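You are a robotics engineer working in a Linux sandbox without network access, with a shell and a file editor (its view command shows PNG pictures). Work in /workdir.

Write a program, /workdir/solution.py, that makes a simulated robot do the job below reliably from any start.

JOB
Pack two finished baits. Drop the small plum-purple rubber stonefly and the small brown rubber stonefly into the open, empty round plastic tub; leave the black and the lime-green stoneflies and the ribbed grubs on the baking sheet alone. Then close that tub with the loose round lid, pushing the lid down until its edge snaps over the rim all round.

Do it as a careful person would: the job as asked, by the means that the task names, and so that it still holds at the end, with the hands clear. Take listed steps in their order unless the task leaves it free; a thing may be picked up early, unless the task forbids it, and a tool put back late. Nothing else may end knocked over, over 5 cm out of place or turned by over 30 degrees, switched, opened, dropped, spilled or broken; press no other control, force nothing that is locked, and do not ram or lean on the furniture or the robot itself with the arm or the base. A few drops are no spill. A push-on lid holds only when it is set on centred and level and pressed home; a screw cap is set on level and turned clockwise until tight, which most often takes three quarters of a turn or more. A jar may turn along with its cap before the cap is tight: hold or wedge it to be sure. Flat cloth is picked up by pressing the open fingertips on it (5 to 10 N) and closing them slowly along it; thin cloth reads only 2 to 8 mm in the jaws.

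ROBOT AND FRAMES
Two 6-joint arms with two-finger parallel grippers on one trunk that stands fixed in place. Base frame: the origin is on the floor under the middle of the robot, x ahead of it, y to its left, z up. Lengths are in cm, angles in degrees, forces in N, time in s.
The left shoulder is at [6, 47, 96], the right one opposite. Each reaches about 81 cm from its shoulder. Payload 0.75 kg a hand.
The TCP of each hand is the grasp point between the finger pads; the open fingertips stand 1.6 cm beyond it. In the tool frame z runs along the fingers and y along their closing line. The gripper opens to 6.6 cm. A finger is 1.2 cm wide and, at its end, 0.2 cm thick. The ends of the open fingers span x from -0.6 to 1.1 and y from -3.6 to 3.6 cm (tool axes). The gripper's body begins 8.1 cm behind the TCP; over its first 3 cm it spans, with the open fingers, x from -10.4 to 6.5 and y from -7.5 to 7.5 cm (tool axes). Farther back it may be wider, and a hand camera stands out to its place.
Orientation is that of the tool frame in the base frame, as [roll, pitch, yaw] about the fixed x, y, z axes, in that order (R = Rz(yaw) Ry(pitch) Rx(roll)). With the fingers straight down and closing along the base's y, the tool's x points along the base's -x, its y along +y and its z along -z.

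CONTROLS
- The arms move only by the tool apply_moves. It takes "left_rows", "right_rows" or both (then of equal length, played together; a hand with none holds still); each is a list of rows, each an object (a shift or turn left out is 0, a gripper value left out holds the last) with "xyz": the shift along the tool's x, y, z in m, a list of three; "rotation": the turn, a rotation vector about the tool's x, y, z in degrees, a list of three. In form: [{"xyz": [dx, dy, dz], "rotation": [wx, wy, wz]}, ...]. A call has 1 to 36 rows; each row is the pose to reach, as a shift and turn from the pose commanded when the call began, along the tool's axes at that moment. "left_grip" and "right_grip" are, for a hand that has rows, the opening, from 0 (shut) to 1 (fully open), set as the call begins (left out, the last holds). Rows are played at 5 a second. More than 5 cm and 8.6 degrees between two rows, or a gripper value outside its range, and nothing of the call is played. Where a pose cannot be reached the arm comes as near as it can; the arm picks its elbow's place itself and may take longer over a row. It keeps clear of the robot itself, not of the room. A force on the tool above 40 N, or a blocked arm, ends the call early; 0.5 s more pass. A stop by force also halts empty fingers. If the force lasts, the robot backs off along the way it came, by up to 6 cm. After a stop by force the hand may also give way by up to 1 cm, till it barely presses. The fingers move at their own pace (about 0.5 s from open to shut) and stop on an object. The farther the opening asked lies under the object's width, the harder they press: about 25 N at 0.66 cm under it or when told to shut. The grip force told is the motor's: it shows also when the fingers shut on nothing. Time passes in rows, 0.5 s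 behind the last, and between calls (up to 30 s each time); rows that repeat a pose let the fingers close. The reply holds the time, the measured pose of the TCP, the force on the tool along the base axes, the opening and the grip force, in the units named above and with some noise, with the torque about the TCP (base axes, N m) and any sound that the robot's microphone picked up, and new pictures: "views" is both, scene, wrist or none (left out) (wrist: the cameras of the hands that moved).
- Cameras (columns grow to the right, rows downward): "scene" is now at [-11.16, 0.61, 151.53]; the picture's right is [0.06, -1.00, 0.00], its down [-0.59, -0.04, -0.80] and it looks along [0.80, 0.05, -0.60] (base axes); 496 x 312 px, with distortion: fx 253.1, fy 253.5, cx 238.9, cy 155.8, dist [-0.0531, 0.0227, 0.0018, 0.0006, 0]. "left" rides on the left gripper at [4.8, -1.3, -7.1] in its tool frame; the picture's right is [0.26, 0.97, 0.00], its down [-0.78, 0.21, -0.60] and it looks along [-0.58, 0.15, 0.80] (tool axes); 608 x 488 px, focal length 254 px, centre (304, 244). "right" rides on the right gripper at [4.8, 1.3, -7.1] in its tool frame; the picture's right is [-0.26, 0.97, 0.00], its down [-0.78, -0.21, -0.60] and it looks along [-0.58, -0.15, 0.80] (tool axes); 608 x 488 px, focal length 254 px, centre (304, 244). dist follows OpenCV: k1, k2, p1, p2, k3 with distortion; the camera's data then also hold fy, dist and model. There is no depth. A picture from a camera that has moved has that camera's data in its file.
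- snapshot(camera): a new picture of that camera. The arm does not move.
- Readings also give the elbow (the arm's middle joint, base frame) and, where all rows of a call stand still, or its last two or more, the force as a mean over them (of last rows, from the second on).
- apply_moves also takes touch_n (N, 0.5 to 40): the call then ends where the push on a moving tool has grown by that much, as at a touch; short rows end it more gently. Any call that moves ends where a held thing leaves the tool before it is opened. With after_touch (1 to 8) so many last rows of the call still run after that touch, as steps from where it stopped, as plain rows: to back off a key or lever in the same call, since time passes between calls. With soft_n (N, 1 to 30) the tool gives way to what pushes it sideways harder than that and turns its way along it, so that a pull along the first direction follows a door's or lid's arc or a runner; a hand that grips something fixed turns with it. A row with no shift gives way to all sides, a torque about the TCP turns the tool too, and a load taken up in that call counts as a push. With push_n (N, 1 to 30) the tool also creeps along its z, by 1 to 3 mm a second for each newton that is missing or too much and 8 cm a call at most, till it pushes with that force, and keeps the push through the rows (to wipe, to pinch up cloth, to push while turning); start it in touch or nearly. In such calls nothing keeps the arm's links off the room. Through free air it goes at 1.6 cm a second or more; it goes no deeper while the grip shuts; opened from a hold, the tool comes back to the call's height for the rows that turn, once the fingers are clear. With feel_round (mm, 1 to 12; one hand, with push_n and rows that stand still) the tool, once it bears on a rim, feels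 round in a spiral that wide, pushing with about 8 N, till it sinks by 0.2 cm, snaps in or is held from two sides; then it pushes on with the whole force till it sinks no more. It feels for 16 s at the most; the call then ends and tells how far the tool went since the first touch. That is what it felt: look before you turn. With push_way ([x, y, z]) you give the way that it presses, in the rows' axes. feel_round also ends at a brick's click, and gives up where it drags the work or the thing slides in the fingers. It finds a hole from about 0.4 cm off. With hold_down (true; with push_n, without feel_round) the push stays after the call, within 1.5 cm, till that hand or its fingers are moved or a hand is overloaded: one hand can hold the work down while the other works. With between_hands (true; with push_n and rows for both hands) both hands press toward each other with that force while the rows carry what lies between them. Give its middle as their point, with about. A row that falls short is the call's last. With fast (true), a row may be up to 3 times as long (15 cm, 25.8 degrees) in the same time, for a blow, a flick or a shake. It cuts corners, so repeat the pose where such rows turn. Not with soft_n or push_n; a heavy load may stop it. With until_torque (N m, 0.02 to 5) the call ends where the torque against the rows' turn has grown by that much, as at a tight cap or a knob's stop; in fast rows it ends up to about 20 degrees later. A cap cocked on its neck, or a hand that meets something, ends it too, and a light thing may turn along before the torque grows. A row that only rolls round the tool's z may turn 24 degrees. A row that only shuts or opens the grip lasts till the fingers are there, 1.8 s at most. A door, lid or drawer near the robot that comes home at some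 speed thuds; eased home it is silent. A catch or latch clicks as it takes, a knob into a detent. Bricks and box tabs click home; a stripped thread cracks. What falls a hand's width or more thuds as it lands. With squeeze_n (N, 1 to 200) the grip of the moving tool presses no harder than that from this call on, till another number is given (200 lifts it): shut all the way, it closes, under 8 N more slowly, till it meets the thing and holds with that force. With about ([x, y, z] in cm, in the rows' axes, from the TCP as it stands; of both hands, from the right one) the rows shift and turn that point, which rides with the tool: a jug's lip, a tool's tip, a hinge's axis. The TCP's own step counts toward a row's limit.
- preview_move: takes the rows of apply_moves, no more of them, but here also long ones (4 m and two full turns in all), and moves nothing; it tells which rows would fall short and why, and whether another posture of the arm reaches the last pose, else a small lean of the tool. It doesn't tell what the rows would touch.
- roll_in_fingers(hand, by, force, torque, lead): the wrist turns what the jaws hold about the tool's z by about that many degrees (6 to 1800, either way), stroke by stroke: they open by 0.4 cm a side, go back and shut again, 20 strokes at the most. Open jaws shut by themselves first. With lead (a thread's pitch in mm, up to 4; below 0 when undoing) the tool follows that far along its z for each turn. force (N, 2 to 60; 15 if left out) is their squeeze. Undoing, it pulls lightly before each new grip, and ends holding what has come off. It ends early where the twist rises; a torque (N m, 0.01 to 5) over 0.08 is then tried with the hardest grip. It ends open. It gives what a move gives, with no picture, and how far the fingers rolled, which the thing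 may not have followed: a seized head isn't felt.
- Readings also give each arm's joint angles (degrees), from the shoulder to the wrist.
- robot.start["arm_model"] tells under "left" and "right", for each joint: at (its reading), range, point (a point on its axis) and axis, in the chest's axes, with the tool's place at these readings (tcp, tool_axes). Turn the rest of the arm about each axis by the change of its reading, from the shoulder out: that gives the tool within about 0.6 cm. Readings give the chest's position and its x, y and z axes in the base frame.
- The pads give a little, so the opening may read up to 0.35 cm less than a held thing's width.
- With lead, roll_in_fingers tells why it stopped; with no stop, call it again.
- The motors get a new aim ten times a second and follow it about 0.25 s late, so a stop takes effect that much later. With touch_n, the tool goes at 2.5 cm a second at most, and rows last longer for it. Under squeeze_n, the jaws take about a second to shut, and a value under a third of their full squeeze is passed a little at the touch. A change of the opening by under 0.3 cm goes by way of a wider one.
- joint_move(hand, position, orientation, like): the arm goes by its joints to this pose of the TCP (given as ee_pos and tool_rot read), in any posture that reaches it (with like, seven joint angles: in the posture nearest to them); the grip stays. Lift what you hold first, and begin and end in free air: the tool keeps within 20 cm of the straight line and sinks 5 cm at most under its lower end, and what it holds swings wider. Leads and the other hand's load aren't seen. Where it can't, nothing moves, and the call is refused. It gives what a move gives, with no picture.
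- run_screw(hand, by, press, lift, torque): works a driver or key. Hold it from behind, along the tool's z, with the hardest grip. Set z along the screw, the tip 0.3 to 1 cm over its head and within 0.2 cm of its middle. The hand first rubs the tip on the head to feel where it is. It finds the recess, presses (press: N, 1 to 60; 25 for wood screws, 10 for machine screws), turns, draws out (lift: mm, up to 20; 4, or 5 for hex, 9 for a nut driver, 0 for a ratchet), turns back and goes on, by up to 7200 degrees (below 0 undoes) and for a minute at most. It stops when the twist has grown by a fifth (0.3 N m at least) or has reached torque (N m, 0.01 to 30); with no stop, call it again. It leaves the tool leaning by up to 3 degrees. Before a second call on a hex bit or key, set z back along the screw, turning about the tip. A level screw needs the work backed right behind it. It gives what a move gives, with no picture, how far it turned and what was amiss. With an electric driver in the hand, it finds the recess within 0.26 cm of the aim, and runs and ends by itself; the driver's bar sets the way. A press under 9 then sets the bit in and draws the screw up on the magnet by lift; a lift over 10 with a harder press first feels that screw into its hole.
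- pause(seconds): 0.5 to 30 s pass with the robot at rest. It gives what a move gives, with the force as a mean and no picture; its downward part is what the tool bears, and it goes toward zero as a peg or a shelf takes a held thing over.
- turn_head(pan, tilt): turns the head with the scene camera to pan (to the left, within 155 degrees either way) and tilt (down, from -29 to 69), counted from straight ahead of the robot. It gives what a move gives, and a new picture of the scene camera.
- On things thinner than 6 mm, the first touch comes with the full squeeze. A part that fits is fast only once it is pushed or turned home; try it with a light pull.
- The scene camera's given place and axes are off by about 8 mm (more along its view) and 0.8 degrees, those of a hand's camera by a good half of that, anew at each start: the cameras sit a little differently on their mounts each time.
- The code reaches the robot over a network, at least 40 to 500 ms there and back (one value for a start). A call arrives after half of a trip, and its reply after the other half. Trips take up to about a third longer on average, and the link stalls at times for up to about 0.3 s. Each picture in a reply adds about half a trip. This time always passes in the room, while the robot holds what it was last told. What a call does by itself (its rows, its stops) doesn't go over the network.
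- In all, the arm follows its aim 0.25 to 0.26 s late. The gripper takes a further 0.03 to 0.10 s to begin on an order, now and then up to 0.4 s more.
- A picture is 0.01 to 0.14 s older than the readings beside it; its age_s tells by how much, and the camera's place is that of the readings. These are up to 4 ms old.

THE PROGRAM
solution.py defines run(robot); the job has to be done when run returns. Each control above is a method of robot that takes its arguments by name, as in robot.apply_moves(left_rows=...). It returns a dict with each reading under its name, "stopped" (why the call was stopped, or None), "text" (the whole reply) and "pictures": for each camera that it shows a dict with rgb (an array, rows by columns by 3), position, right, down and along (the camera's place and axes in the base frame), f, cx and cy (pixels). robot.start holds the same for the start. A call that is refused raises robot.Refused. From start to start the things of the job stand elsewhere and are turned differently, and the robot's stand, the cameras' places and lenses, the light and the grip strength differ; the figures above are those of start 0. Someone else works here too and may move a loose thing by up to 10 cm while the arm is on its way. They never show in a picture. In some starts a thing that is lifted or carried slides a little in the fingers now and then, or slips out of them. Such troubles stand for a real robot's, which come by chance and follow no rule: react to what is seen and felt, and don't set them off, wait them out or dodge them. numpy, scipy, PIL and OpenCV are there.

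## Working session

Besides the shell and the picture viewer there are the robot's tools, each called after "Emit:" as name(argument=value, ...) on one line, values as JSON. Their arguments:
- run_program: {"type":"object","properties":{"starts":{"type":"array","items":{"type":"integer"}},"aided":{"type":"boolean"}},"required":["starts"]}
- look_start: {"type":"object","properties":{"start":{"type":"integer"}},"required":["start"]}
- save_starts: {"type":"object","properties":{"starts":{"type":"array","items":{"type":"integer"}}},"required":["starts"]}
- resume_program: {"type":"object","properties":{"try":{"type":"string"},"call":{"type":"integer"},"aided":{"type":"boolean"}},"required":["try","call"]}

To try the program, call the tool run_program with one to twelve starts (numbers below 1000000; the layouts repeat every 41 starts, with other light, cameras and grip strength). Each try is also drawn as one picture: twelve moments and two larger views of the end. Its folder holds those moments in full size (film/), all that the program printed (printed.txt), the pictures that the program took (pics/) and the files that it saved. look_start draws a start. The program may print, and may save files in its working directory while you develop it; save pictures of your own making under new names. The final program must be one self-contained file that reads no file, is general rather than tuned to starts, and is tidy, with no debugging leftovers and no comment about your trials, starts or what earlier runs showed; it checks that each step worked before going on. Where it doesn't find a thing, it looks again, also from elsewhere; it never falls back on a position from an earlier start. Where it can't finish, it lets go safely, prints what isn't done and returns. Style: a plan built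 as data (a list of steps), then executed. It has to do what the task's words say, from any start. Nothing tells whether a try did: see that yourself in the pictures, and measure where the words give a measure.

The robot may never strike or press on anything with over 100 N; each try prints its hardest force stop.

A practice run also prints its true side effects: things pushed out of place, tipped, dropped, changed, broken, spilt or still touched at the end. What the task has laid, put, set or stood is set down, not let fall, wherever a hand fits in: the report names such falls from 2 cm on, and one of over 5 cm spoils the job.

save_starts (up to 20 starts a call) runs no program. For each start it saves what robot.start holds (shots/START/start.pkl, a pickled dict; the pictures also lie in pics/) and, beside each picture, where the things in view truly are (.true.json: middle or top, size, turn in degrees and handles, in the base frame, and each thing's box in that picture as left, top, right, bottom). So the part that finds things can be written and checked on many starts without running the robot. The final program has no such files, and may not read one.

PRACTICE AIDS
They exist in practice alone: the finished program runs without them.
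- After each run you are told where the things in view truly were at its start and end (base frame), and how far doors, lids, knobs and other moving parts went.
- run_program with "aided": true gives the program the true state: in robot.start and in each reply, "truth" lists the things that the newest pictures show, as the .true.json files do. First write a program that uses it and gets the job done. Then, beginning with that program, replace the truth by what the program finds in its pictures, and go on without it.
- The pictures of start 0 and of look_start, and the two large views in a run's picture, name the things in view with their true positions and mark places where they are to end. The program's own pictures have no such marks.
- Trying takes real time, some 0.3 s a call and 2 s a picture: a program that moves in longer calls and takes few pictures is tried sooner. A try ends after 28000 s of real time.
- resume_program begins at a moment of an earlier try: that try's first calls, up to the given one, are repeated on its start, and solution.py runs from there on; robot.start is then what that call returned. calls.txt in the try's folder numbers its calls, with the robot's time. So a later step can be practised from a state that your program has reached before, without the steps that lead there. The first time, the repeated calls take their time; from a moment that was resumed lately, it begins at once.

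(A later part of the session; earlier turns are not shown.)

```bash
cd /workdir && sed -n 1,520p solution.py
```

```text
"""Pack the plum and the brown stonefly into the open tub and snap its lid on.

The lid is wider than the jaws, so it is slid over the bench's front edge, pinched
there, hooked over the tub's far rim, let down and pressed until it snaps.
Lengths are in cm, angles in degrees, and places in the robot's base frame.
"""
from collections import Counter, namedtuple
from itertools import product

import cv2
import numpy as np
from scipy.ndimage import gaussian_filter, gaussian_filter1d, map_coordinates
from scipy.spatial.transform import Rotation

UP = np.array([0.0, 0.0, 1.0])
BENCH = 94.0  # height datum of the bench top; each hand is levelled against it by sight

# Round things, as convex parts, each given by the (radius, height) of its circles.
LID = (((5.7, 0.0), (5.7, 0.2)), ((5.6, 0.2), (5.49, 1.2)))
TUB = (((4.24, 0.36), (4.99, 4.86)), ((5.1, 4.86), (5.1, 5.9)))
LID_RADIUS, LID_HEIGHT, SKIRT_RADIUS, SEAT_HEIGHT = 5.7, 1.2, 5.4, 5.1
TUB_RADIUS, TUB_HEIGHT, TUB_FLOOR_RADIUS = 5.1, 5.9, 4.0

# The hand, in its tool frame.
JAW = 6.6
TIP = np.array([0.4, 0.0, 1.6])  # middle between the fingers' ends
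TIP_X = (0.94, -0.09)  # corners of a finger's end
FLARE = (0.195, 0.5, -0.18)  # growth per cm behind the end: camera side, outward, far side

# The arms: six joints each, with the elbow above and a ball wrist.
SHOULDER = {"left": np.array([6.0, 47.0, 96.0]), "right": np.array([6.0, -47.0, 96.0])}
JOINT_SIGNS = {"left": np.array([-1, 1, 1, -1, 1, -1]), "right": np.ones(6)}
JOINT_LOW = np.array([-170, -100, 17, -170, -100, -170])
JOINT_HIGH = np.array([170, 67, 160, 170, 123, 170])
UPPER_ARM, FOREARM, ELBOW_OFFSET = 30.59, 30.0, 11.23
HAND = np.array([0.0, 0.0, 20.0])  # from the wrist to the TCP
# Degrees by which a joint trails its command, rising and falling: unloaded, and per cm of lever.
TRAIL = np.array([[-0.11, -0.53, -0.05, -0.18, -0.27, -0.13], [0.14, 0.05, 0.82, 0.14, 0.23, 0.2]])
TRAIL_BY_LEVER = np.array([[0, 0.017, 0, 0.08, 0.065, 0], [0, 0.052, 0, 0.08, 0.065, 0]])
STIFFNESS, LIGHT_TOUCH = 16.0, 11.0  # N per cm; N, as read with the joints' friction
EASY_REACH = 57.0  # of the wrist, with the elbow well bent
STRAIGHT_ELBOW, BENT_ELBOW = 28, 55  # at the first, friction alone reads as the force limit
PARK = np.array([24.0, 0.0, 20.0])  # from the shoulder
TRAVEL_HEIGHT = BENCH + 18

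WORK_MIDDLE, WORK_RADIUS = np.array([45.0, 0.0, BENCH]), 45.0  # what the arms reach
SEARCH_RADIUS, SEARCH_LOOKS = 40.0, 12  # round the tub
LOOK_DISTANCE = 11.0
LEANS, GRASP_LEANS = range(0, 51, 5), range(-15, 51, 5)  # of the fingers, away from the camera
FLY_WIDTH, FLY_OPENING, TURNING_OPENING, RELEASE_OPENING = 0.8, 3.0, 0.95, 1.6
FLY_SQUEEZES = (7.5, 15)  # under the first the jaws shut slowly, and don't flick the fly away
IN_LINE, CROSSWISE = 25, 70  # a fly whose skew lies between these is turned before it is squeezed
HELD = (0.15, 1.6)  # the openings at which a fly or the lid is in the jaws
SLIDE_OPENING, PRESS_OPENING = 2.6, 0.4
# The leans at which the fingertips have a grip on the lid's top, with the roll that each needs.
SLIDING = {0: 0, 5: 0, 10: 0, 15: 0, 20: 0, 25: 0, 30: 90, 35: 90, 45: 90, 50: 90}
NEAR_EDGE = 11.0
BRINK, BRINK_SLACK = 1.5, 0.8  # how far the lid's middle stays on the bench when it hangs over
BITE = 1.9  # of the fingertips over the lid's edge: it can droop, but not swing out
PINCH_PITCH, HOOK_TILT = 5, 21
# The lid's far skirt by the tub's rim: gap beyond it, height over it, cm a row.
HOOKING = ((1.1, 3.5, 2.5), (1.1, 1.2, 1.0), (1.1, -0.6, 0.7), (-0.2, -0.65, 0.3))
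# The lower fingertip by the tub's rim: gap before it, height over it, the hand's pitch.
LOWERING = ((-0.6, 1.3, 29), (0.4, 0.9, 35), (1.4, 0.8, 41), (2.4, 0.7, 46), (4.2, 0.6, 50))
LOOSE_OPENING = 3.6
LEVEL = 3.5  # the most that a seated lid seems to tilt
STRAY = 3.0  # the farthest that the tub may be left from its place
PRESS_FORCES = (13, 15, 17)
PLAIN, CLEAR = 0.48, 0.65  # shares of an outline that must be seen to go by it, and to be sure
LIT = 0.85  # how bright the bench's top is at least, seen from the head, as a share of the usual
ATTEMPTS = 8  # in a row, at each step


class Trouble(Exception):
    """A step did not work; the plan says where to take the job up again."""


class Refusal(Trouble):
    """The robot refused a call and did not move."""


# ---------------------------------------------------------------- geometry

def unit(v):
    return np.asarray(v, float) / np.linalg.norm(v, axis=-1, keepdims=True)


def flat(v):
    return np.array([v[0], v[1], 0.0])


def flat_distance(a, b):
    return np.linalg.norm((a - b)[..., :2], axis=-1)


def at_height(p, z):
    return np.array([p[0], p[1], z])


def heading(yaw):
    return np.array([np.cos(np.radians(yaw)), np.sin(np.radians(yaw)), 0.0])


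def bearing(v):
    return np.degrees(np.arctan2(v[1], v[0]))


def wrap(angle, period=360.0):
    return (angle + period / 2) % period - period / 2


def turn(vector):
    return Rotation.from_rotvec(vector, degrees=True).as_matrix()


def turn_vector(matrix):
    return Rotation.from_matrix(matrix).as_rotvec(degrees=True)


def tilt_to(axis):
    """The least rotation that takes the upright to `axis`."""
    about = np.cross(UP, axis)
    sine = np.linalg.norm(about)
    return turn(about * np.degrees(np.arctan2(sine, axis[2])) / max(sine, 1e-9))


def about_y(angle):
    c, s = np.cos(np.radians(angle)), np.sin(np.radians(angle))
    return np.array([[c, 0, s], [0, 1, 0], [-s, 0, c]])


def about_z(angle):
    c, s = np.cos(np.radians(angle)), np.sin(np.radians(angle))
    return np.array([[c, -s, 0], [s, c, 0], [0, 0, 1]])


def pointing(yaw, lean, roll=0.0):
    """Tool axes with the fingers leaning from straight down toward `yaw`."""
    return about_z(yaw) @ about_y(180 - lean) @ about_z(roll)


def circles(shape, count):
    a = np.linspace(0, 2 * np.pi, count, endpoint=False)
    return np.concatenate([np.c_[r * np.cos(a), r * np.sin(a), np.full(count, z)]
                           for r, z in shape])


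def grid(*axes):
    return np.stack(np.meshgrid(*axes, indexing="ij"), -1).reshape(-1, len(axes))


def span(half, step):
    return np.arange(-half, half + step / 2, step)


# ---------------------------------------------------------------- pictures

Round = namedtuple("Round", "foot axis support")  # support: share of the outline seen
Fly = namedtuple("Fly", "kind place yaw score inland")  # inland: a shift clear of an edge
Edge = namedtuple("Edge", "point inward")


def standing(foot):
    return Round(foot, UP, 1.0)


def sample(image, uv):
    return map_coordinates(image, [uv[..., 1], uv[..., 0]], order=1, mode="nearest")


def ramp(x, low, high):
    return np.clip((x - low) / (high - low), 0, 1)


def disc(diameter):
    size = int(diameter) // 2 * 2 + 1
    return cv2.getStructuringElement(cv2.MORPH_ELLIPSE, (size, size))


class View:
    """A picture with its camera; `hidden` marks the pixels that the hand covers."""

    def __init__(self, picture, position=None, axes=None):
        self.lens = picture
        self.position = np.array(picture["position"] if position is None else position, float)
        self.axes = camera_axes(picture) if axes is None else axes
        self.rgb = picture["rgb"].astype(np.float32)
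        self.smooth = cv2.GaussianBlur(self.rgb, (0, 0), 0.8)
        red, blue = self.smooth[..., 0], self.smooth[..., 2]
        self.warmth = (red - blue) / (red + blue + 20)
        self.value = self.smooth.max(2)
        self.blue = blue
        wood = (self.warmth > 0.13) & (self.value > 120)
        self.wood_warmth = np.median(self.warmth[wood]) if wood.any() else 0.3
        self.wood_value = np.percentile(self.value[wood], 70) if wood.any() else 220.0
        self.wood = ramp(self.warmth / self.wood_warmth, 0.35, 0.65) * ramp(
            self.value / self.wood_value, 0.25, 0.4)
        self.hidden = np.zeros(self.value.shape, np.uint8)

    def project(self, points):
        """Pixels of the points; those behind the camera land far outside the picture."""
        local = (np.asarray(points, float) - self.position) @ self.axes
        depth = np.maximum(local[..., 2], 0.05)
        x, y = local[..., 0] / depth, local[..., 1] / depth
        if self.lens.get("dist") is not None:
            k1, k2, p1, p2, k3 = self.lens["dist"]
            r2 = np.minimum(x * x + y * y, 3.0)
            gain = 1 + r2 * (k1 + r2 * (k2 + r2 * k3))
            x, y = (x * gain + 2 * p1 * x * y + p2 * (r2 + 2 * x * x),
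                    y * gain + p1 * (r2 + 2 * y * y) + 2 * p2 * x * y)
        return np.stack([self.lens["cx"] + self.lens["f"] * x,
                         self.lens["cy"] + self.lens.get("fy", self.lens["f"]) * y], -1)

    def sees(self, uv):
        rows, columns = self.value.shape
        inside = ((uv > 2) & (uv < [columns - 3, rows - 3])).all(-1)
        return inside & (sample(self.hidden.astype(np.float32), uv) < 0.01)

    def hide(self, points):
        """Marks the convex hull of the points as covered."""
        uv = np.clip(self.project(points), -5000, 5000).astype(np.int32)
        mask = cv2.fillConvexPoly(np.zeros_like(self.hidden), cv2.convexHull(uv), 1)
        self.hidden |= cv2.dilate(mask, disc(7))

    def level_by(self, thing):
        """Turns the camera about the foot of `thing` so that this stands upright."""
        rotation = tilt_to(thing.axis).T
        self.position = thing.foot + rotation @ (self.position - thing.foot)
        self.axes = rotation @ self.axes


def camera_axes(picture):
    return np.column_stack([picture["right"], picture["down"], picture["along"]])


def finger_corners(side, opening, back):
    """A finger's outline: from `back` cm behind its end, round the end, and back."""
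    near = np.array([TIP_X[0], side * opening / 2, TIP[2]])
    far = np.array([TIP_X[1], side * opening / 2, TIP[2]])
    return np.array([near + back * np.array([FLARE[0], side * FLARE[1], -1]), near,
                     far, far + back * np.array([FLARE[2], 0, -1])])


def mount_offset(view, opening):
    """How far a hand camera truly sits from its given place, judged by the fingers' edges.

    `view` is in the tool frame. Returns the offset and the contrast that it explains.
    """
    points, ahead = [], []
    for side in (-1, 1):
        corners = finger_corners(side, opening, 1.5)[::side]
        for (a, b), t in product(zip(corners, corners[1:]), np.linspace(0.1, 0.9, 8)):
            points.append(a + (b - a) * t)
            ahead.append(a + (b - a) * (t + 0.01))
    shade = np.log(view.rgb.max(2) + 15)
    best = np.zeros(3)
    for half, step, gap in ((1.6, 0.2, 4.0), (0.3, 0.06, 1.5), (0.08, 0.02, 1.0)):
        offsets = best + grid(*[span(half, step)] * 3)
        uv = view.project(np.array(points) - offsets[:, None])
        along = view.project(np.array(ahead) - offsets[:, None]) - uv
        out = unit(along[..., ::-1]) * [-gap, gap]
        blurred = gaussian_filter(shade, gap / 2)
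        contrast = np.tanh((sample(blurred, uv + out) - sample(blurred, uv - out)) / 0.9).mean(1)
        best = offsets[contrast.argmax()]
    return best, contrast.max()


def spot_round(view, shape, feet):
    """The foot among `feet` at which `shape` best stands out from bare wood, and its score."""
    directions = circles(((1, 0),), 20)[:, :2]
    uv = view.project(feet[:, None] + circles(shape[0][:1] + shape[-1][-1:], 24))
    outline = np.take_along_axis(uv, (uv @ directions.T).argmax(1)[..., None], 1)
    middle = outline.mean(1, keepdims=True)

    def ring(scale):
        pixels = middle + scale * (outline - middle)
        return pixels, view.sees(pixels)

    def mean(image, scale):
        pixels, seen = ring(scale)
        return (sample(image, pixels) * seen).sum(1) / (seen.sum(1) + 1.5)

    plastic = (1 - view.wood) * ramp(view.value / view.wood_value, 0.18, 0.3)
    if shape is TUB:
        colour = plastic * ramp(view.blue / view.wood_value, 0.95, 0.75) * ramp(
            view.warmth / view.wood_warmth, 0.25, -0.05)
    else:
        colour = plastic * ramp(view.blue / view.wood_value, 0.5, 0.8)
    score = (mean(colour, 0.87) * (mean(plastic, 0.6) + mean(plastic, 0.3)) / 2
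             * (mean(view.wood, 1.17) + mean(view.wood, 1.35)) / 2)
    return feet[score.argmax()], score.max()


def hull_samples(view, body):
    """Points of `body` at even angles of sight round its outline, with the normals there."""
    uv = np.clip(view.project(body), -3000, 3000).astype(np.float32)
    order = cv2.convexHull(uv, returnPoints=False)[:, 0]
    order = np.r_[order, order[0]]
    angles = np.linalg.norm(np.diff(unit(body[order] - view.position), axis=0), axis=1)
    way = np.r_[0, np.cumsum(angles)]
    steps = (np.arange(160) + 0.5) / 160 * way[-1]
    k = np.searchsorted(way, steps) - 1
    share = ((steps - way[k]) / angles[k])[:, None]
    return (body[order[k]] * (1 - share) + body[order[k + 1]] * share,
            unit(np.diff(uv[order], axis=0)[k, ::-1] * [1, -1]))


def contours(view, shape, foot, axis):
    """Points on the outline of `shape` and on its parts' near upper edges, with their normals."""
    def sampled(rings):
        return hull_samples(view, foot + circles(rings, 90) @ tilt_to(axis).T)

    hulls = [sampled(part) for part in shape]
    points, normals = (np.vstack(column) for column in zip(*hulls))
    beyond = view.project(points) + 0.3 * normals
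    outer = np.all([(beyond @ n.T - (view.project(p) * n).sum(1)).max(1) > 0 for p, n in hulls], 0)
    edges = [(points[outer], normals[outer])]
    for part in shape:
        points, normals = (column[::2] for column in sampled(part[-1:]))
        near = ((points - foot - part[-1][1] * axis) * (view.position - points)).sum(1) > 0
        edges.append((points[near], normals[near]))
    return (np.vstack(column) for column in zip(*edges))


def edge_profiles(view, uv, normals, steps):
    """At `steps` pixels along each normal: the change of colour, and how like an outline it is."""
    lines = uv[:, None] + steps[:, None] * normals[:, None]
    inner, outer = lines - normals[:, None], lines + normals[:, None]
    change = np.linalg.norm([sample(plane, outer) - sample(plane, inner)
                             for plane in view.smooth.transpose(2, 0, 1)], axis=0)
    inner, outer = 3 * inner - 2 * lines, 3 * outer - 2 * lines
    return change, (np.tanh(change / 35) * view.sees(inner) * view.sees(outer)
                    * (1 - 0.8 * sample(view.wood, inner)) * (0.7 + 0.3 * sample(view.wood, outer)))


def doubt(sideways, height, tilt):
    """The five ways in which a standing thing may be off: rows of a shift and a turn."""
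    return np.eye(5, 6) * [sideways, sideways, height, tilt, tilt, 0]


def fit_round(view, shape, guess, doubts, pivot=None):
    """Fits the pose of `shape` to its outline: first by a narrowing search, then finely.

    The rows of `doubts` tell how far the `guess` may be off; their turns are about `pivot`.
    """
    pivot, random = guess.foot if pivot is None else pivot, np.random.default_rng(0)
    offset, spread, support = np.zeros(5), np.eye(5), 0.0  # in units of the doubts

    def moved(offset):
        shift, rotation = offset @ doubts[:, :3], turn(offset @ doubts[:, 3:])
        return pivot + shift + rotation @ (guess.foot - pivot), rotation @ guess.axis

    for searching in [True] * 7 + [False] * 4:
        points, normals = contours(view, shape, *moved(offset))
        uv = view.project(points)
        motions = [row[:3] + np.radians(np.cross(row[3:], points - pivot)) for row in doubts]
        slopes = np.column_stack([((view.project(points + 0.01 * motion) - uv) * normals).sum(1)
                                  for motion in motions]) * 100
        rows = np.arange(len(uv))
        if searching:
            trials = random.multivariate_normal(np.zeros(5), spread, 2000)
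            shifts = np.clip(trials @ slopes.T, -40, 40)
            reach = np.ceil(abs(shifts).max())
            likeness = edge_profiles(view, uv, normals, span(reach, 0.5))[1]
            likeness = gaussian_filter1d(likeness, 0.5 + 0.5 * shifts.std(), axis=1)
            score = likeness[rows, np.round(2 * (shifts + reach)).astype(int)].mean(1)
            best = trials[np.argsort(score - 0.003 * ((offset + trials) ** 2).sum(1))[-60:]]
            offset, spread = offset + best.mean(0), 1.5 * np.cov(best.T)
        else:
            steps = span(2.5, 0.1)
            change, likeness = edge_profiles(view, uv, normals, steps)
            crest = (change > np.roll(change, 1, 1)) & (change >= np.roll(change, -1, 1))
            likeness = likeness * crest * (abs(steps) < 2.45)
            peak = (likeness / (1 + (steps / 2) ** 2)).argmax(1)
            gaps, found = steps[peak], likeness[rows, peak]
            weighted = slopes.T * found / (1 + (gaps / 0.7) ** 2) / 2
            offset += np.linalg.solve(weighted @ slopes + np.eye(5), weighted @ gaps - offset)
            support = np.mean((found > 0.25) & (abs(gaps) < 1.0))
    return Round(*moved(offset), support)


def find_round(view, shape, near, radius, height_doubt, tilt_doubt):
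    """The lid or the tub within `radius` of the foot point `near`, or None."""
    offsets = grid(span(radius, 1.0), span(radius, 1.0), [0.0])
    feet, best = near + offsets[flat_distance(offsets, 0 * UP) <= radius], Round(near, UP, 0.0)
    for rise in height_doubt * np.array([0, 1.5, -1.5, 3, -3]):
        foot, score = spot_round(view, shape, feet + rise * UP)
        if score > 0.15:
            found = fit_round(view, shape, standing(foot), doubt(0.8, height_doubt, tilt_doubt))
            best = found if found.support > best.support + 0.05 else best
        if best.support > CLEAR:
            break
    return best if best.support > 0.3 else None


def fit_held_lid(view, guess, hand):
    """The lid in the fingers of the `hand`, where it may have drooped or swung aside."""
    sideways, across, along = hand.axes.T
    doubts = np.zeros((5, 6))
    doubts[:3, :3] = 0.25 * sideways, 0.08 * across, 0.15 * along
    doubts[3:, 3:] = 5 * sideways, along
    ahead = unit(along - (along @ guess.axis) * guess.axis)
    pivot = guess.foot - LID_RADIUS * ahead + LID_HEIGHT / 2 * guess.axis
    return fit_round(view, LID, guess, doubts, pivot)


def edge_strengths(view, shade, near, yaw, distances):
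    """The share of each line across `yaw`, at `distances` before `near`, on which lit wood ends."""
    uv = view.project(near - distances[:, None, None] * heading(yaw)
                      + span(24, 1.0)[:, None] * heading(yaw + 90))
    light, seen = sample(shade, uv), view.sees(uv)
    seen = seen[:-8] & seen[8:]
    lit = sample(view.wood, uv) * (sample(view.value, uv) > 0.65 * view.wood_value)
    drop = np.tanh((light[:-8] - light[8:]) / 0.13) * lit[:-8] * seen
    return np.pad(np.convolve(drop.sum(1) / (seen.sum(1) + 10), np.ones(7) / 7, "same"), 4)


def find_front_edge(view, near, yaws, farthest):
    """The line on the robot's side of `near` at which the bench top ends, or None.

    It is the nearest of the clear lines: farther ones belong to the drawers and the legs.
    """
    shade = np.log(cv2.GaussianBlur(view.rgb, (0, 0), 0.6) + 10) @ [0.4, 0.5, 0.1]
    distances = np.arange(-1, farthest, 0.1)
    strengths = np.array([edge_strengths(view, shade, near, yaw, distances) for yaw in yaws])
    if strengths.max() < 0.2:
        return None
    strengths *= distances < distances[(strengths.max(0) > 0.6 * strengths.max()).argmax()] + 4
    row, column = np.unravel_index(strengths.argmax(), strengths.shape)
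    return Edge(near - distances[column] * heading(yaws[row]), heading(yaws[row]))


def top_view(view, middle, half, scale):
    """The level square round `middle` as if seen from above: places, log colours, wood, seen."""
    axis = span(half, 1 / scale)
    places = (middle + grid(axis, axis, [0.0])).reshape(len(axis), -1, 3)
    uv = np.clip(view.project(places), -10, 2000).astype(np.float32)
    colours, wood = (cv2.remap(image.astype(np.float32), uv, None, cv2.INTER_LINEAR)
                     for image in (view.rgb, view.wood))
    return places, np.log(cv2.GaussianBlur(colours, (0, 0), scale / 10) + 5), wood, view.sees(uv)


def match_oval(image, yaw, scale):
    """How like a fly's oval along `yaw` the image is at each place, and how strongly so."""
    axis = np.arange(-int(2.4 * scale), int(2.4 * scale) + 1) / scale
    along, across = (grid(axis, axis) @ about_z(yaw)[:2, :2]).T.reshape(2, len(axis), -1)
    window = ramp(np.hypot(along / 2.4, across / 1.5), 1.0, 0.8)
    window /= window.sum()
    oval = ramp(np.hypot(along / 1.5, across / 0.55), 1.3, 0.6)
    oval -= (window * oval).sum()
    oval_spread, joint = (window * oval ** 2).sum(), cv2.filter2D(image, -1, window * oval)
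    spread = cv2.filter2D(image ** 2, -1, window) - cv2.filter2D(image, -1, window) ** 2
    return joint / np.sqrt((abs(spread) + 1e-3) * oval_spread), joint / oval_spread


def closed(image, diameter):
    """The image with its dark spots filled in, where they are narrower than `diameter`."""
    return cv2.morphologyEx(image, cv2.MORPH_CLOSE, disc(diameter))


def find_flies(view, middle, half, least=0.6, lit=0.6):
    """The stoneflies within `half` of `middle`: dark, grainy ovals amid bare wood.

    That wood must be `lit` like the bench's top; its legs, rails and shelf are darker.
    """
    scale, yaws = min(10, 150 / half), np.arange(0, 180, 10)
    places, top, wood, seen = top_view(view, middle + 0.4 * UP, half + 2, scale)
    light, bench = top[..., :2].mean(2) * seen, closed(wood * seen, 2.6 * scale)
    dark = (closed(light, 2.6 * scale) - light) * bench * seen
    detail = dark - cv2.GaussianBlur(dark, (0, 0), scale / 5)
    likeness, depth = np.stack([match_oval(dark, yaw, scale) for yaw in yaws], 1)
    scores = likeness * ramp(depth, 0.05, 0.35)
    best, flies = scores.max(0) * (seen & (flat_distance(places, middle) < half)), []
    for row, column in np.argwhere((best > least) & (best == cv2.dilate(best, disc(3 * scale)))):
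        place = at_height(places[row, column], middle[2])
        away = flat_distance(places, place)
        if seen[away < 2].mean() < 0.7:
            continue
        core, ring = seen & (away < 0.5), seen & (abs(away - 1.8) < 0.3)
        bare = ring & (wood > 0.5) & (dark < dark[core].mean() / 2)
        score = (best[row, column] * ramp(detail[seen & (away < 1)].std(), 0.005, 0.045)
                 * ramp(bare.sum() / ring.sum(), 0.45, 0.65)
                 * ramp(np.exp(np.median(top[ring, 0])) / view.wood_value, lit - 0.12, lit))
        if score > least:
            red, green, blue = np.median(top[bare], axis=0) - top[core].mean(0)
            kind = "plum" if green - (red + blue) / 2 > 0.22 * green else "brown"
            beyond = ring & (bench < 0.5)
            overlap = 1 - np.cos(np.pi * beyond.sum() / ring.sum())
            inland = overlap * flat((place - places[beyond]).mean(0)) if beyond.any() else 0 * UP
            flies.append(Fly(kind, place, yaws[scores[:, row, column].argmax()], score, inland))
    return flies


def through_opening(camera, places, foot):
    """Which of the `places` in the tub are seen from `camera` with no wall between."""
    share = (foot[2] + TUB_HEIGHT - places[..., 2:]) / (camera[2] - places[..., 2:])
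    return flat_distance(places + share * (camera - places), foot) < TUB_RADIUS - 0.2


def find_flies_in_tub(view, foot):
    """The stoneflies' offsets from the tub's `foot` by kind, by how they differ from its floor.

    Behind the blue wall plum may look brown, so brown counts only in the opening.
    """
    places, top, _, seen = top_view(view, foot + 0.7 * UP, TUB_RADIUS + 1, 10)
    floor = seen & (flat_distance(places, foot) < TUB_FLOOR_RADIUS + 0.3)
    if not floor.any():
        return {}
    red, green, blue = (top[floor] - np.median(top[floor], axis=0)).T
    patches = {"plum": (red - green > 0.22) & (blue > green - 0.05)}
    around = (cv2.medianBlur((top * 40).astype(np.uint8), 25) + 0.5) / 40
    red, green, blue = (top - around)[floor].T
    patches["brown"] = ((green - blue > 0.13) & (green < 0.1)
                        & through_opening(view.position, places[floor], foot))
    return {kind: places[floor][patch].mean(0) - foot for kind, patch in patches.items()
            if patch.sum() > 25}


# ---------------------------------------------------------------- arms
```

```bash
cd /workdir && sed -n 520,1040p solution.py
```

```text
Pose = namedtuple("Pose", "tip axes")


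def forward(side, q):
    """The pose of the fingertips at the joint angles `q`."""
    swivel = about_z(q[0])
    forearm = swivel @ about_y(q[1] + q[2])
    wrist = (SHOULDER[side] + UPPER_ARM * (swivel @ about_y(q[1] + ELBOW_OFFSET))[:, 2]
             + FOREARM * forearm[:, 2])
    axes = forearm @ about_z(q[3]) @ about_y(q[4]) @ about_z(q[5])
    return Pose(wrist + axes @ (HAND + TIP), axes)


def inverse(side, pose, bend):
    """Joint angles for `pose`, with the wrist bent to the side `bend` (1 or -1)."""
    wrist = pose.tip - pose.axes @ (HAND + TIP) - SHOULDER[side]
    cosine = (wrist @ wrist - UPPER_ARM ** 2 - FOREARM ** 2) / (2 * UPPER_ARM * FOREARM)
    elbow = np.arccos(np.clip(cosine, -1, 1))
    upper = np.degrees(np.arctan2(np.hypot(wrist[0], wrist[1]), wrist[2]) - np.arctan2(
        FOREARM * np.sin(elbow), UPPER_ARM + FOREARM * np.cos(elbow)))
    swivel, elbow = bearing(wrist), np.degrees(elbow)
    rest = (about_z(swivel) @ about_y(upper + elbow)).T @ pose.axes
    return np.array([swivel, upper - ELBOW_OFFSET, elbow + ELBOW_OFFSET,
                     bearing(bend * rest[:, 2]),
                     bend * np.degrees(np.arccos(np.clip(rest[2, 2], -1, 1))),
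                     bearing(bend * rest[2] * [-1, 1, 0])])


def trails(side, q):
    """How far each joint trails its command at `q`, when it rises and when it falls."""
    heights = np.array([backed(forward(side, q + change), 16).tip[2]
                        for change in np.eye(7, 6, -1)])
    return TRAIL + TRAIL_BY_LEVER * np.degrees(heights[0] - heights[1:])


def joint_room(side, poses, bend):
    """Degrees that the poses leave to the nearest joint limit or to a straight wrist."""
    q = np.array([inverse(side, pose, bend) for pose in poses])
    if len(q) > 1 and abs(np.diff(q, axis=0)).max() > 150:
        return -1.0
    return min((q - JOINT_LOW).min(), (JOINT_HIGH - q).min(), abs(q[:, 4]).min() - 5)


def between(a, b, step=3.0, angle=6.0):
    """Poses on the straight way from `a` to `b`, at most `step` and `angle` apart."""
    rotation = turn_vector(b.axes @ a.axes.T)
    count = int(max(np.linalg.norm(b.tip - a.tip) / step, np.linalg.norm(rotation) / angle)) + 1
    return [Pose(a.tip + (b.tip - a.tip) * t, turn(rotation * t) @ a.axes)
            for t in np.arange(1, count + 1) / count]


def shifted(pose, shift):
    return Pose(pose.tip + shift, pose.axes)


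def backed(pose, distance):
    return shifted(pose, -distance * pose.axes[:, 2])


def touching(place, axes, opening=0.0):
    """The pose in which the lowest part of the fingers' ends is at `place`."""
    return Pose(place + axes @ [0.75 * axes[2, 0], opening / 2 * np.tanh(8 * axes[2, 1]), 0], axes)


def raised(side, pose):
    """The pose at travel height, drawn in toward the shoulder as far as reach needs."""
    pose = Pose(at_height(pose.tip, max(pose.tip[2], TRAVEL_HEIGHT)), pose.axes)
    wrist = pose.tip - pose.axes @ (HAND + TIP) - SHOULDER[side]
    excess = np.linalg.norm(flat(wrist)) - np.sqrt(EASY_REACH ** 2 - wrist[2] ** 2)
    return shifted(pose, -max(excess, 0) * unit(flat(wrist)))


def finger_points(side, opening, backs):
    """Corners of a finger's sections at `backs` cm behind its end, in the tool frame."""
    return np.array([[x + flare * back, side * (opening / 2 + out * (0.2 + FLARE[1] * back)),
                      TIP[2] - back]
                     for back in backs for x, flare in zip(TIP_X, FLARE[::2]) for out in (0, 1)])


def hand_points(opening):
    """Points on the fingers and on the parts behind them, measured from the tip."""
    fingers = [finger_points(side, opening, np.arange(0, 9.1, 0.75)) for side in (-1, 1)]
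    body = grid(np.linspace(-10.4, 6.5, 9), np.linspace(-7.5, 7.5, 8), [-8.1])
    camera = grid([3.2, 6.5], span(3.4, 1.7), [0.0])
    camera[:, 2] = -7.1 + 0.75 * (camera[:, 0] - 4.8)
    return np.vstack(fingers) - TIP, np.vstack([body, camera]) - TIP


def placed(points, pose):
    return pose.tip + points @ pose.axes.T


def tub_room(points, foot, inside=False):
    """The least gap between the points and the tub's wall, seen from outside or inside."""
    radius, height = flat_distance(points, foot), points[:, 2] - foot[2]
    gap = radius - np.interp(height, (0, TUB_HEIGHT), (TUB_FLOOR_RADIUS, TUB_RADIUS))
    gap = -gap if inside else gap
    over = np.hypot(gap if inside else np.maximum(gap, 0), height - TUB_HEIGHT)
    return np.where(height > TUB_HEIGHT, over, gap).min()


class Link:
    """The robot with its newest readings and all that its microphone has heard."""

    def __init__(self, robot):
        self.robot, self.reply, self.heard = robot, robot.start, ""

    def call(self, control, **arguments):
        try:
            reply = getattr(self.robot, control)(**arguments)
        except self.robot.Refused as refusal:
            raise Refusal(f"{control} was refused: {refusal}") from refusal
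        self.reply = {**self.reply, **reply}
        self.heard += "".join(line for line in reply["text"].splitlines() if "heard" in line)
        return self.reply


class Arm:
    """One arm. Its soft joints trail their commands, so it aims ahead by that much."""

    def __init__(self, link, side):
        self.link, self.side, self.bend = link, side, 1
        self.command = None  # the commanded pose, while it is known
        self.mount, self.mount_contrast = np.zeros(3), 0.0
        self.parked, self.stops = False, 0
        self.eye = self.tool_view(link.reply["pictures"][side])  # to plan looks with
        for finger in (-1, 1):
            self.eye.hide(finger_points(finger, JAW, (0.0, 7.0)))

    def reading(self, name):
        return self.link.reply[f"{self.side}_{name}"]

    @property
    def pose(self):
        axes = Rotation.from_euler("xyz", self.reading("tool_rot"), degrees=True).as_matrix()
        return Pose(self.reading("ee_pos") + axes @ TIP, axes)

    @property
    def opening(self):
        return self.reading("opening")

    def joints(self, pose):
        return inverse(self.side, pose, self.bend)

    def swing(self, pose, bend):
        """Goes to `pose` by the joints, which also makes the commanded pose known."""
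        like = inverse(self.side, pose, bend) * JOINT_SIGNS[self.side]
        self.command = None
        reply = self.link.call(
            "joint_move", hand=self.side, position=(pose.tip - pose.axes @ TIP).tolist(),
            orientation=Rotation.from_matrix(pose.axes).as_euler("xyz", degrees=True).tolist(),
            like=np.insert(like, 2, 0.0).tolist())
        self.bend = 1 if self.reading("joint angles")[5] > 0 else -1
        if reply["stopped"]:
            raise Trouble(f"the {self.side} arm was stopped: {reply['stopped']}")
        self.command = pose

    def swing_over(self, goal, bend):
        """Swings to `goal` at travel height: at once or, if that is refused, in stages."""
        self.rise()
        start, goal = self.joints(self.pose), raised(self.side, goal)
        try:
            self.swing(goal, bend)
        except Refusal:
            for q in np.linspace(start, inverse(self.side, goal, bend), 5)[1:]:
                if abs(q[4]) > 5:
                    self.swing(raised(self.side, forward(self.side, q)), np.sign(q[4]))

    def play(self, commands, **options):
        """Plays the commanded poses as rows."""
        commands = [pose for a, b in zip([self.command] + commands, commands)
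                    for pose in between(a, b, 4.0, 8.0)]
        for first in range(0, len(commands), 36):
            start, part = self.command, commands[first:first + 36]
            origin = start.tip - start.axes @ TIP
            rows = [{"xyz": ((pose.tip - pose.axes @ TIP - origin) @ start.axes / 100).tolist(),
                     "rotation": turn_vector(start.axes.T @ pose.axes).tolist()} for pose in part]
            reply = self.link.call("apply_moves", **{f"{self.side}_rows": rows}, **options)
            self.command = self.pose if reply["stopped"] else part[-1]
            if reply["stopped"]:
                self.stops += 1
                raise Trouble(f"the {self.side} arm was stopped: {reply['stopped']}")

    def commands_along(self, poses):
        """The commands that lead through `poses`; the first takes up the joints' slack."""
        last = self.joints(self.pose)
        trail, commands = last - self.joints(self.command), []
        beyond = np.clip(trail - trails(self.side, last), [[-0.7], [0]], [[0], [0.7]])
        for pose in poses:
            q = self.joints(pose)
            change = np.where(abs(q - last) > 0.08, q - last, 0)
            trail = np.select([change > 0, change < 0], list(trails(self.side, q) + beyond), trail)
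            if not commands:
                commands.append(forward(self.side, last - trail))
            commands.append(forward(self.side, q - trail))
            last = last + change
        return commands

    def follow(self, goals, step=2.5, **options):
        """Goes in straight lines through the `goals`, by `step` cm a row."""
        poses = [pose for a, b in zip([self.pose, *goals], goals) for pose in between(a, b, step)]
        if joint_room(self.side, poses, self.bend) < 0:
            raise Trouble(f"the {self.side} arm can't reach there")
        commands = self.commands_along(poses)
        self.play(commands + commands[-1:] * 2, **options)

    def go(self, goal, step=2.5):
        self.follow([goal], step)

    def settle(self, goal, tolerance=0.2, step=2.5):
        """Goes to `goal` and corrects till the readings agree."""
        for _ in range(4):
            self.go(goal, step)
            if np.linalg.norm(self.pose.tip - goal.tip) < tolerance:
                break

    def rise(self):
        """Goes up to travel height, or as near to it as the arm can."""
        self.play(between(self.command, raised(self.side, self.command), 2.5))

    def travel(self, goal, bend=1):
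        """Goes to a pose that lies clear above the things on the bench."""
        self.parked = False
        if self.command is None:
            self.swing(self.pose, self.bend)
        if bend != self.bend or joint_room(self.side, between(self.pose, goal), bend) < 5:
            self.swing_over(goal, bend)
        self.go(goal)

    def park(self):
        if not self.parked:
            self.travel(Pose(SHOULDER[self.side] + PARK, pointing(0, 0)))
            self.parked = True

    def grip(self, opening, squeeze=200):
        self.play([self.command] * 2, squeeze_n=squeeze, **{f"{self.side}_grip": opening / JAW})

    def press(self, force, seconds, goal=None):
        """Presses down with `force`, standing still or sliding to `goal`."""
        commands = self.commands_along(between(self.pose, goal, 0.6)) if goal else [self.command]
        self.play(commands + commands[-1:] * int(5 * seconds), push_n=force,
                  push_way=(-UP @ self.command.axes).tolist())

    def ease_off(self):
        """Takes most of a press's load off the fingertips, but leaves them in touch."""
        rise = np.clip((self.reading("force")[2] - LIGHT_TOUCH) / STIFFNESS, 0, 0.7)
        self.play([shifted(self.command, rise * UP)] * 2)

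    def lift_off(self, height):
        """Rises from a press, after which the commanded height is not known."""
        goal = self.pose.tip[2] + height
        for _ in range(6):
            missing = goal - self.pose.tip[2]
            if missing < 0.4:
                break
            self.play(between(self.command, shifted(self.command, missing * UP), 1.0))
        self.swing(self.pose, self.bend)

    def withdraw(self, distance):
        """Backs off along the fingers, after which the commanded pose is known again."""
        self.command = self.command or self.pose
        self.play(between(self.command, backed(self.command, distance), 1.0))
        self.swing(self.pose, self.bend)

    def tool_view(self, picture):
        """A picture of the hand's camera, placed in the tool frame."""
        tip, axes = self.pose
        position = (picture["position"] - tip) @ axes + TIP
        return View(picture, position, axes.T @ camera_axes(picture))

    def in_sight(self, pose, points):
        """The share of the points that the camera would see past the open fingers at `pose`."""
        return self.eye.sees(self.eye.project((points - pose.tip) @ pose.axes + TIP)).mean()

    def look(self):
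        """A picture of the hand's camera, with its mount corrected and the fingers masked."""
        picture = self.link.call("snapshot", camera=self.side)["pictures"][self.side]
        if self.opening > JAW - 0.2 and self.mount_contrast < 0.7:
            mount, contrast = mount_offset(self.tool_view(picture), self.opening)
            if contrast > self.mount_contrast:
                self.mount, self.mount_contrast = mount, contrast
        view = View(picture, picture["position"] + self.pose.axes @ self.mount)
        for finger in (-1, 1):
            view.hide(placed(finger_points(finger, self.opening, (0.0, 7.0)) - TIP, self.pose))
        return view


# ---------------------------------------------------------------- postures

def shortfall(value, wanted):
    """A cost that is nothing at `wanted` and grows steeply toward zero."""
    return 10 * max(0.0, 1 - value / wanted) ** 2


def stretch(arm, poses):
    """A cost for a nearly straight elbow, which grows each time that the arm is stopped."""
    elbow = min(inverse(arm.side, pose, 1)[2] for pose in poses)
    return shortfall(elbow - STRAIGHT_ELBOW, BENT_ELBOW + 5 * arm.stops - STRAIGHT_ELBOW)


def cheapest(options, what):
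    """The option of least cost among tuples (cost, ...), without its cost."""
    best = min(options, key=lambda option: option[0], default=None)
    if best is None:
        raise Trouble(f"no posture to {what}")
    return best[1:]


def downward_postures(arm, place, yaws, leans=LEANS):
    """(cost, pose) for each yaw at which the hand reaches `place` and can look at it."""
    for yaw, lean in product(yaws, leans):
        pose = Pose(place, pointing(yaw, lean))
        way = [backed(pose, LOOK_DISTANCE), shifted(pose, 3.5 * UP), pose]
        room = joint_room(arm.side, way, 1)
        if room > 3:
            yield shortfall(room, 20) + stretch(arm, way) + (lean / 25) ** 2, pose


def outward_yaws(arm, place, half=30):
    return bearing(place - SHOULDER[arm.side]) + span(half, 15)


def looking_options(arms, place):
    """Postures to look down at `place`, at best with the hand turned as the arm points."""
    for arm, veer in product(arms, (0, 30, -30)):
        for cost, pose in downward_postures(arm, place, outward_yaws(arm, place, 0) + veer):
            yield cost + abs(veer) / 30, arm, pose


def hover_options(arms, place):
    """Postures to look at `place`; one that seems just out of reach is seen from short of it."""
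    return list(looking_options(arms, place)) or [
        option for arm in arms
        for option in looking_options([arm], place - 4 * unit(flat(place - SHOULDER[arm.side])))]


def tub_options(arms, tub):
    """Postures to look at the tub, from which the hand also reaches its far half."""
    for arm in arms:
        place = tub + 4 * UP + unit(flat(tub - SHOULDER[arm.side]))
        for cost, _, pose in looking_options([arm], place):
            yield cost, arm, backed(pose, LOOK_DISTANCE - 1)


def peering_options(arms, tub):
    """Postures that show all of the tub, and its floor through the opening."""
    outline = tub + circles(((TUB_RADIUS + 0.5, 0.0), (TUB_RADIUS + 0.5, TUB_HEIGHT)), 24)
    floor = tub + circles(((TUB_FLOOR_RADIUS - 0.5, 0.7),), 24)
    for arm, lean, roll, short in product(arms, LEANS, span(150, 50), range(-3, 13, 3)):
        yaw = bearing(tub - SHOULDER[arm.side])
        axes, camera = pointing(yaw, lean, roll), tub - short * heading(yaw) + 22 * UP
        pose = Pose(camera + axes @ (TIP - arm.eye.position), axes)
        room = joint_room(arm.side, [pose], 1)
        if room > 3:
            hidden = (shortfall(arm.in_sight(pose, outline), 1.0)
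                      + shortfall(through_opening(camera, floor, tub).mean(), 1.0))
            yield (shortfall(room, 20) + stretch(arm, [pose]) + (lean / 50) ** 2
                   + abs(roll) / 150 + 2 * hidden, arm, pose)


def grasp_options(arms, fly, tub):
    """Postures to grasp the fly across its body, for an arm that also reaches the tub."""
    place, (fingers, body) = fly.place, hand_points(FLY_OPENING)
    for arm in arms:
        onward = min((cost for cost, _, _ in tub_options([arm], tub + UP)), default=50)
        for skew, half_turn in product(span(50, 10), (0, 180)):
            yaw = fly.yaw + skew + half_turn
            aside = wrap(yaw - bearing(place - SHOULDER[arm.side]))
            if abs(aside) > 150:
                continue
            for cost, pose in downward_postures(arm, place, [yaw], GRASP_LEANS):
                room = min(tub_room(placed(np.vstack([fingers, body]), pose), tub),
                           placed(body, pose)[:, 2].min() - place[2] - 1.0)
                yield (cost + onward + (skew / 22) ** 2 + (skew / 32) ** 4 + (aside / 100) ** 2
                       + shortfall(room, 2.0), arm, pose)


def release_options(arm, axes, tub, lying):
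    """(cost, pose over the rim, pose inside) for letting a fly go low down, clear of the wall."""
    fingers, body = hand_points(RELEASE_OPENING)
    for offset in grid(span(2.0, 0.5), span(2.0, 0.5), [0.0]):
        entry, aside = Pose(tub + offset + (TUB_HEIGHT + 1.5) * UP, axes), np.hypot(*offset[:2])
        if aside > 2.1 or joint_room(arm.side, [entry], arm.bend) < 1:
            continue
        gap = min((flat_distance(place, offset) for place in lying), default=3.0)
        cost = (aside / 4) ** 2 + 0.3 * shortfall(gap, 3.0) + stretch(arm, [entry])
        for height in np.arange(1.2, 4.8, 0.4):
            pose = Pose(tub + offset + height * UP, axes)
            room = min(tub_room(placed(fingers, pose), tub, inside=True),
                       tub_room(placed(body, pose), tub) - 0.5)
            yield cost + (height / 2) ** 2 + shortfall(room, 0.9), entry, pose


def slide_options(arm, start, shift, tub, leans):
    """Postures to slide the lid; one of the earlier `leans` may have slipped, and costs more."""
    points = np.vstack(hand_points(SLIDE_OPENING))
    for yaw, (lean, roll) in product(outward_yaws(arm, start), SLIDING.items()):
        pose = touching(start, pointing(yaw, lean, roll), SLIDE_OPENING)
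        way = [backed(pose, 7.0), shifted(pose, 2.5 * UP), pose]
        way += between(pose, shifted(pose, shift))
        room = joint_room(arm.side, way, 1)
        if room > 3:
            gap = min(tub_room(placed(points, at), tub) for at in way)
            yield (shortfall(room, 20) + stretch(arm, way) + (lean / 25) ** 2
                   + shortfall(gap, 2.0) + leans.count(lean), lean, pose)


def edge_options(arms, lid, edge):
    """Postures that show the lid and the bench's edge near it, but not the bench's front."""
    place = lid - ((lid - edge.point) @ edge.inward) * edge.inward
    outline = circles(((LID_RADIUS + 1.0, LID_HEIGHT / 2),), 24)
    line = place + span(20, 1.0)[:, None] * np.cross(UP, edge.inward)
    sights = ((lid + outline, 1.0), (place + BRINK * edge.inward + outline, 1.0),
              (line[flat_distance(line, place) > LID_RADIUS], 0.6))
    for arm, aside, lean, offset in product(arms, (-90, 90), LEANS, (5.0, 6.5, 8.0)):
        axes = pointing(bearing(edge.inward), lean, aside)
        camera = place + edge.inward + offset * axes[:, 0] + 20 * UP
        pose = Pose(camera + axes @ (TIP - arm.eye.position), axes)
        room = joint_room(arm.side, [pose], 1)
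        if room > 3:
            hidden = sum(shortfall(arm.in_sight(pose, points), share) for points, share in sights)
            yield shortfall(room, 30) + (lean / 25) ** 2 + hidden, arm, pose


def edgewise(side, yaw, pitch):
    """Tool axes with the jaws one over the other and the camera on the upper side."""
    return pointing(yaw, 90 - pitch, 90 if side == "right" else -90)


def pinch_pose(side, lid, yaw):
    """Where the hand pinches the `lid`, which then still leans on its far edge."""
    axes, rotation = edgewise(side, yaw, PINCH_PITCH), tilt_to(lid.axis)
    height = LID_HEIGHT / 2 + 2 * LID_RADIUS * np.sin(np.radians(PINCH_PITCH))
    return Pose(lid.foot + rotation @ ((BITE - LID_RADIUS) * heading(yaw) + height * UP),
                rotation @ axes)


def pinched_lid(side, droop=0.0):
    """The lid between the jaws of an edgewise hand, in tool axes from their tip."""
    upper = UP @ edgewise(side, 0, 0)
    rotation = turn(droop * np.cross(upper, UP))
    return Round(rotation @ (LID_RADIUS * UP - LID_HEIGHT / 2 * upper) - BITE * UP,
                 rotation @ upper, 0.0)


def carried(lid, pose):
    return Round(placed(lid.foot, pose), pose.axes @ lid.axis, lid.support)


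def in_hand(lid, pose):
    return Round((lid.foot - pose.tip) @ pose.axes, lid.axis @ pose.axes, lid.support)


def droop_of(held):
    """The angle by which a lid that is given in tool axes hangs down from the fingers."""
    return np.degrees(np.arcsin(held.axis[2]))


def hook_pose(side, tub, yaw, held, stage):
    """Where the hand holds the lid's far skirt by the tub's rim, at a `stage` of its way."""
    gap, height, _ = stage
    axes = edgewise(side, yaw, max(HOOK_TILT - droop_of(held), PINCH_PITCH))
    skirt = held.foot + SKIRT_RADIUS * unit(UP - held.axis[2] * held.axis)
    tip = (TUB_RADIUS + gap) * heading(yaw) + (TUB_HEIGHT + height) * UP - axes @ skirt
    return Pose(tub.foot + tilt_to(tub.axis) @ tip, tilt_to(tub.axis) @ axes)


def lowering_poses(side, tub, yaw, rim=TUB_HEIGHT):
    """The way on which the lower finger, ever steeper, lets the lid's edge slip off it."""
    level = [touching((rim + height) * UP - (TUB_RADIUS + gap) * heading(yaw),
                      edgewise(side, yaw, pitch), LOOSE_OPENING) for gap, height, pitch in LOWERING]
    rotation = tilt_to(tub.axis)
    return [Pose(tub.foot + rotation @ tip, rotation @ axes) for tip, axes in level]


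def sighting_pose(side, tub, yaw):
    """Where the hand, turned as for hooking, sees the lid on the `tub` from the side."""
    return Pose(tub + 9 * UP - 11.5 * heading(yaw), edgewise(side, yaw, HOOK_TILT))


def overlooking(pose):
    """The pose from which the hand sees the lid or the tub ahead of it."""
    return shifted(backed(pose, 4.0), 7.0 * UP)


def hook_options(side, bend, tub, yaw):
    """(cost, yaw, first pose) for the headings near `yaw` along which the lid can be hooked on."""
    for way in yaw + span(70, 10):
        level, drooping = (hook_pose(side, standing(tub), way, pinched_lid(side, droop), HOOKING[2])
                           for droop in (0, 25))
        leaving = lowering_poses(side, standing(tub), way)
        room = joint_room(side, [overlooking(level), drooping, level, *leaving,
                                 overlooking(leaving[-1]), sighting_pose(side, tub, way)], bend)
        if room > 5:
            yield shortfall(room, 30) + abs(way - yaw) / 100, way, overlooking(level)


def carry_options(arms, lids, tub, inward):
    """Ways to pinch the lid at one of the places `lids` and take it to the tub."""
    points = np.vstack(hand_points(JAW))
    for arm, bend, skew in product(arms, (1, -1), span(30, 10)):
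        yaw = bearing(inward) + skew
        hooks = sorted(hook_options(arm.side, bend, tub, yaw), key=lambda option: option[0])
        for (hook_cost, _, arrival), (lid_cost, lid) in product(hooks[:1], lids):
            pinch = pinch_pose(arm.side, standing(lid), yaw)
            poses = [backed(pinch, 5), pinch, overlooking(pinch)]
            room = joint_room(arm.side, poses + between(poses[2], arrival, 8, 15), bend)
            if room > 5:
                gap = min(tub_room(placed(points, pose), tub) for pose in poses)
                yield (hook_cost + lid_cost + shortfall(room, 30) + shortfall(gap, 3.0)
                       + (skew / 35) ** 2 + shortfall(backed(pinch, 27).tip[0] + 12, 10),
                       arm, bend, lid, yaw)


def nudge_pose(lid, way, axes, advance):
    """Where the fingers stand when, rising, they have pushed the `lid` by `advance` along `way`."""
    backs, depth = np.arange(0, 4, 0.1), (1.0 - 0.45 * max(advance, 0)) * UP
    fingers = np.vstack([finger_points(side, PRESS_OPENING, backs) for side in (-1, 1)])
    fingers = (fingers - TIP) @ axes.T - depth
    reach = LID_RADIUS + (fingers[fingers[:, 2] < 0.5] @ way).max()
```

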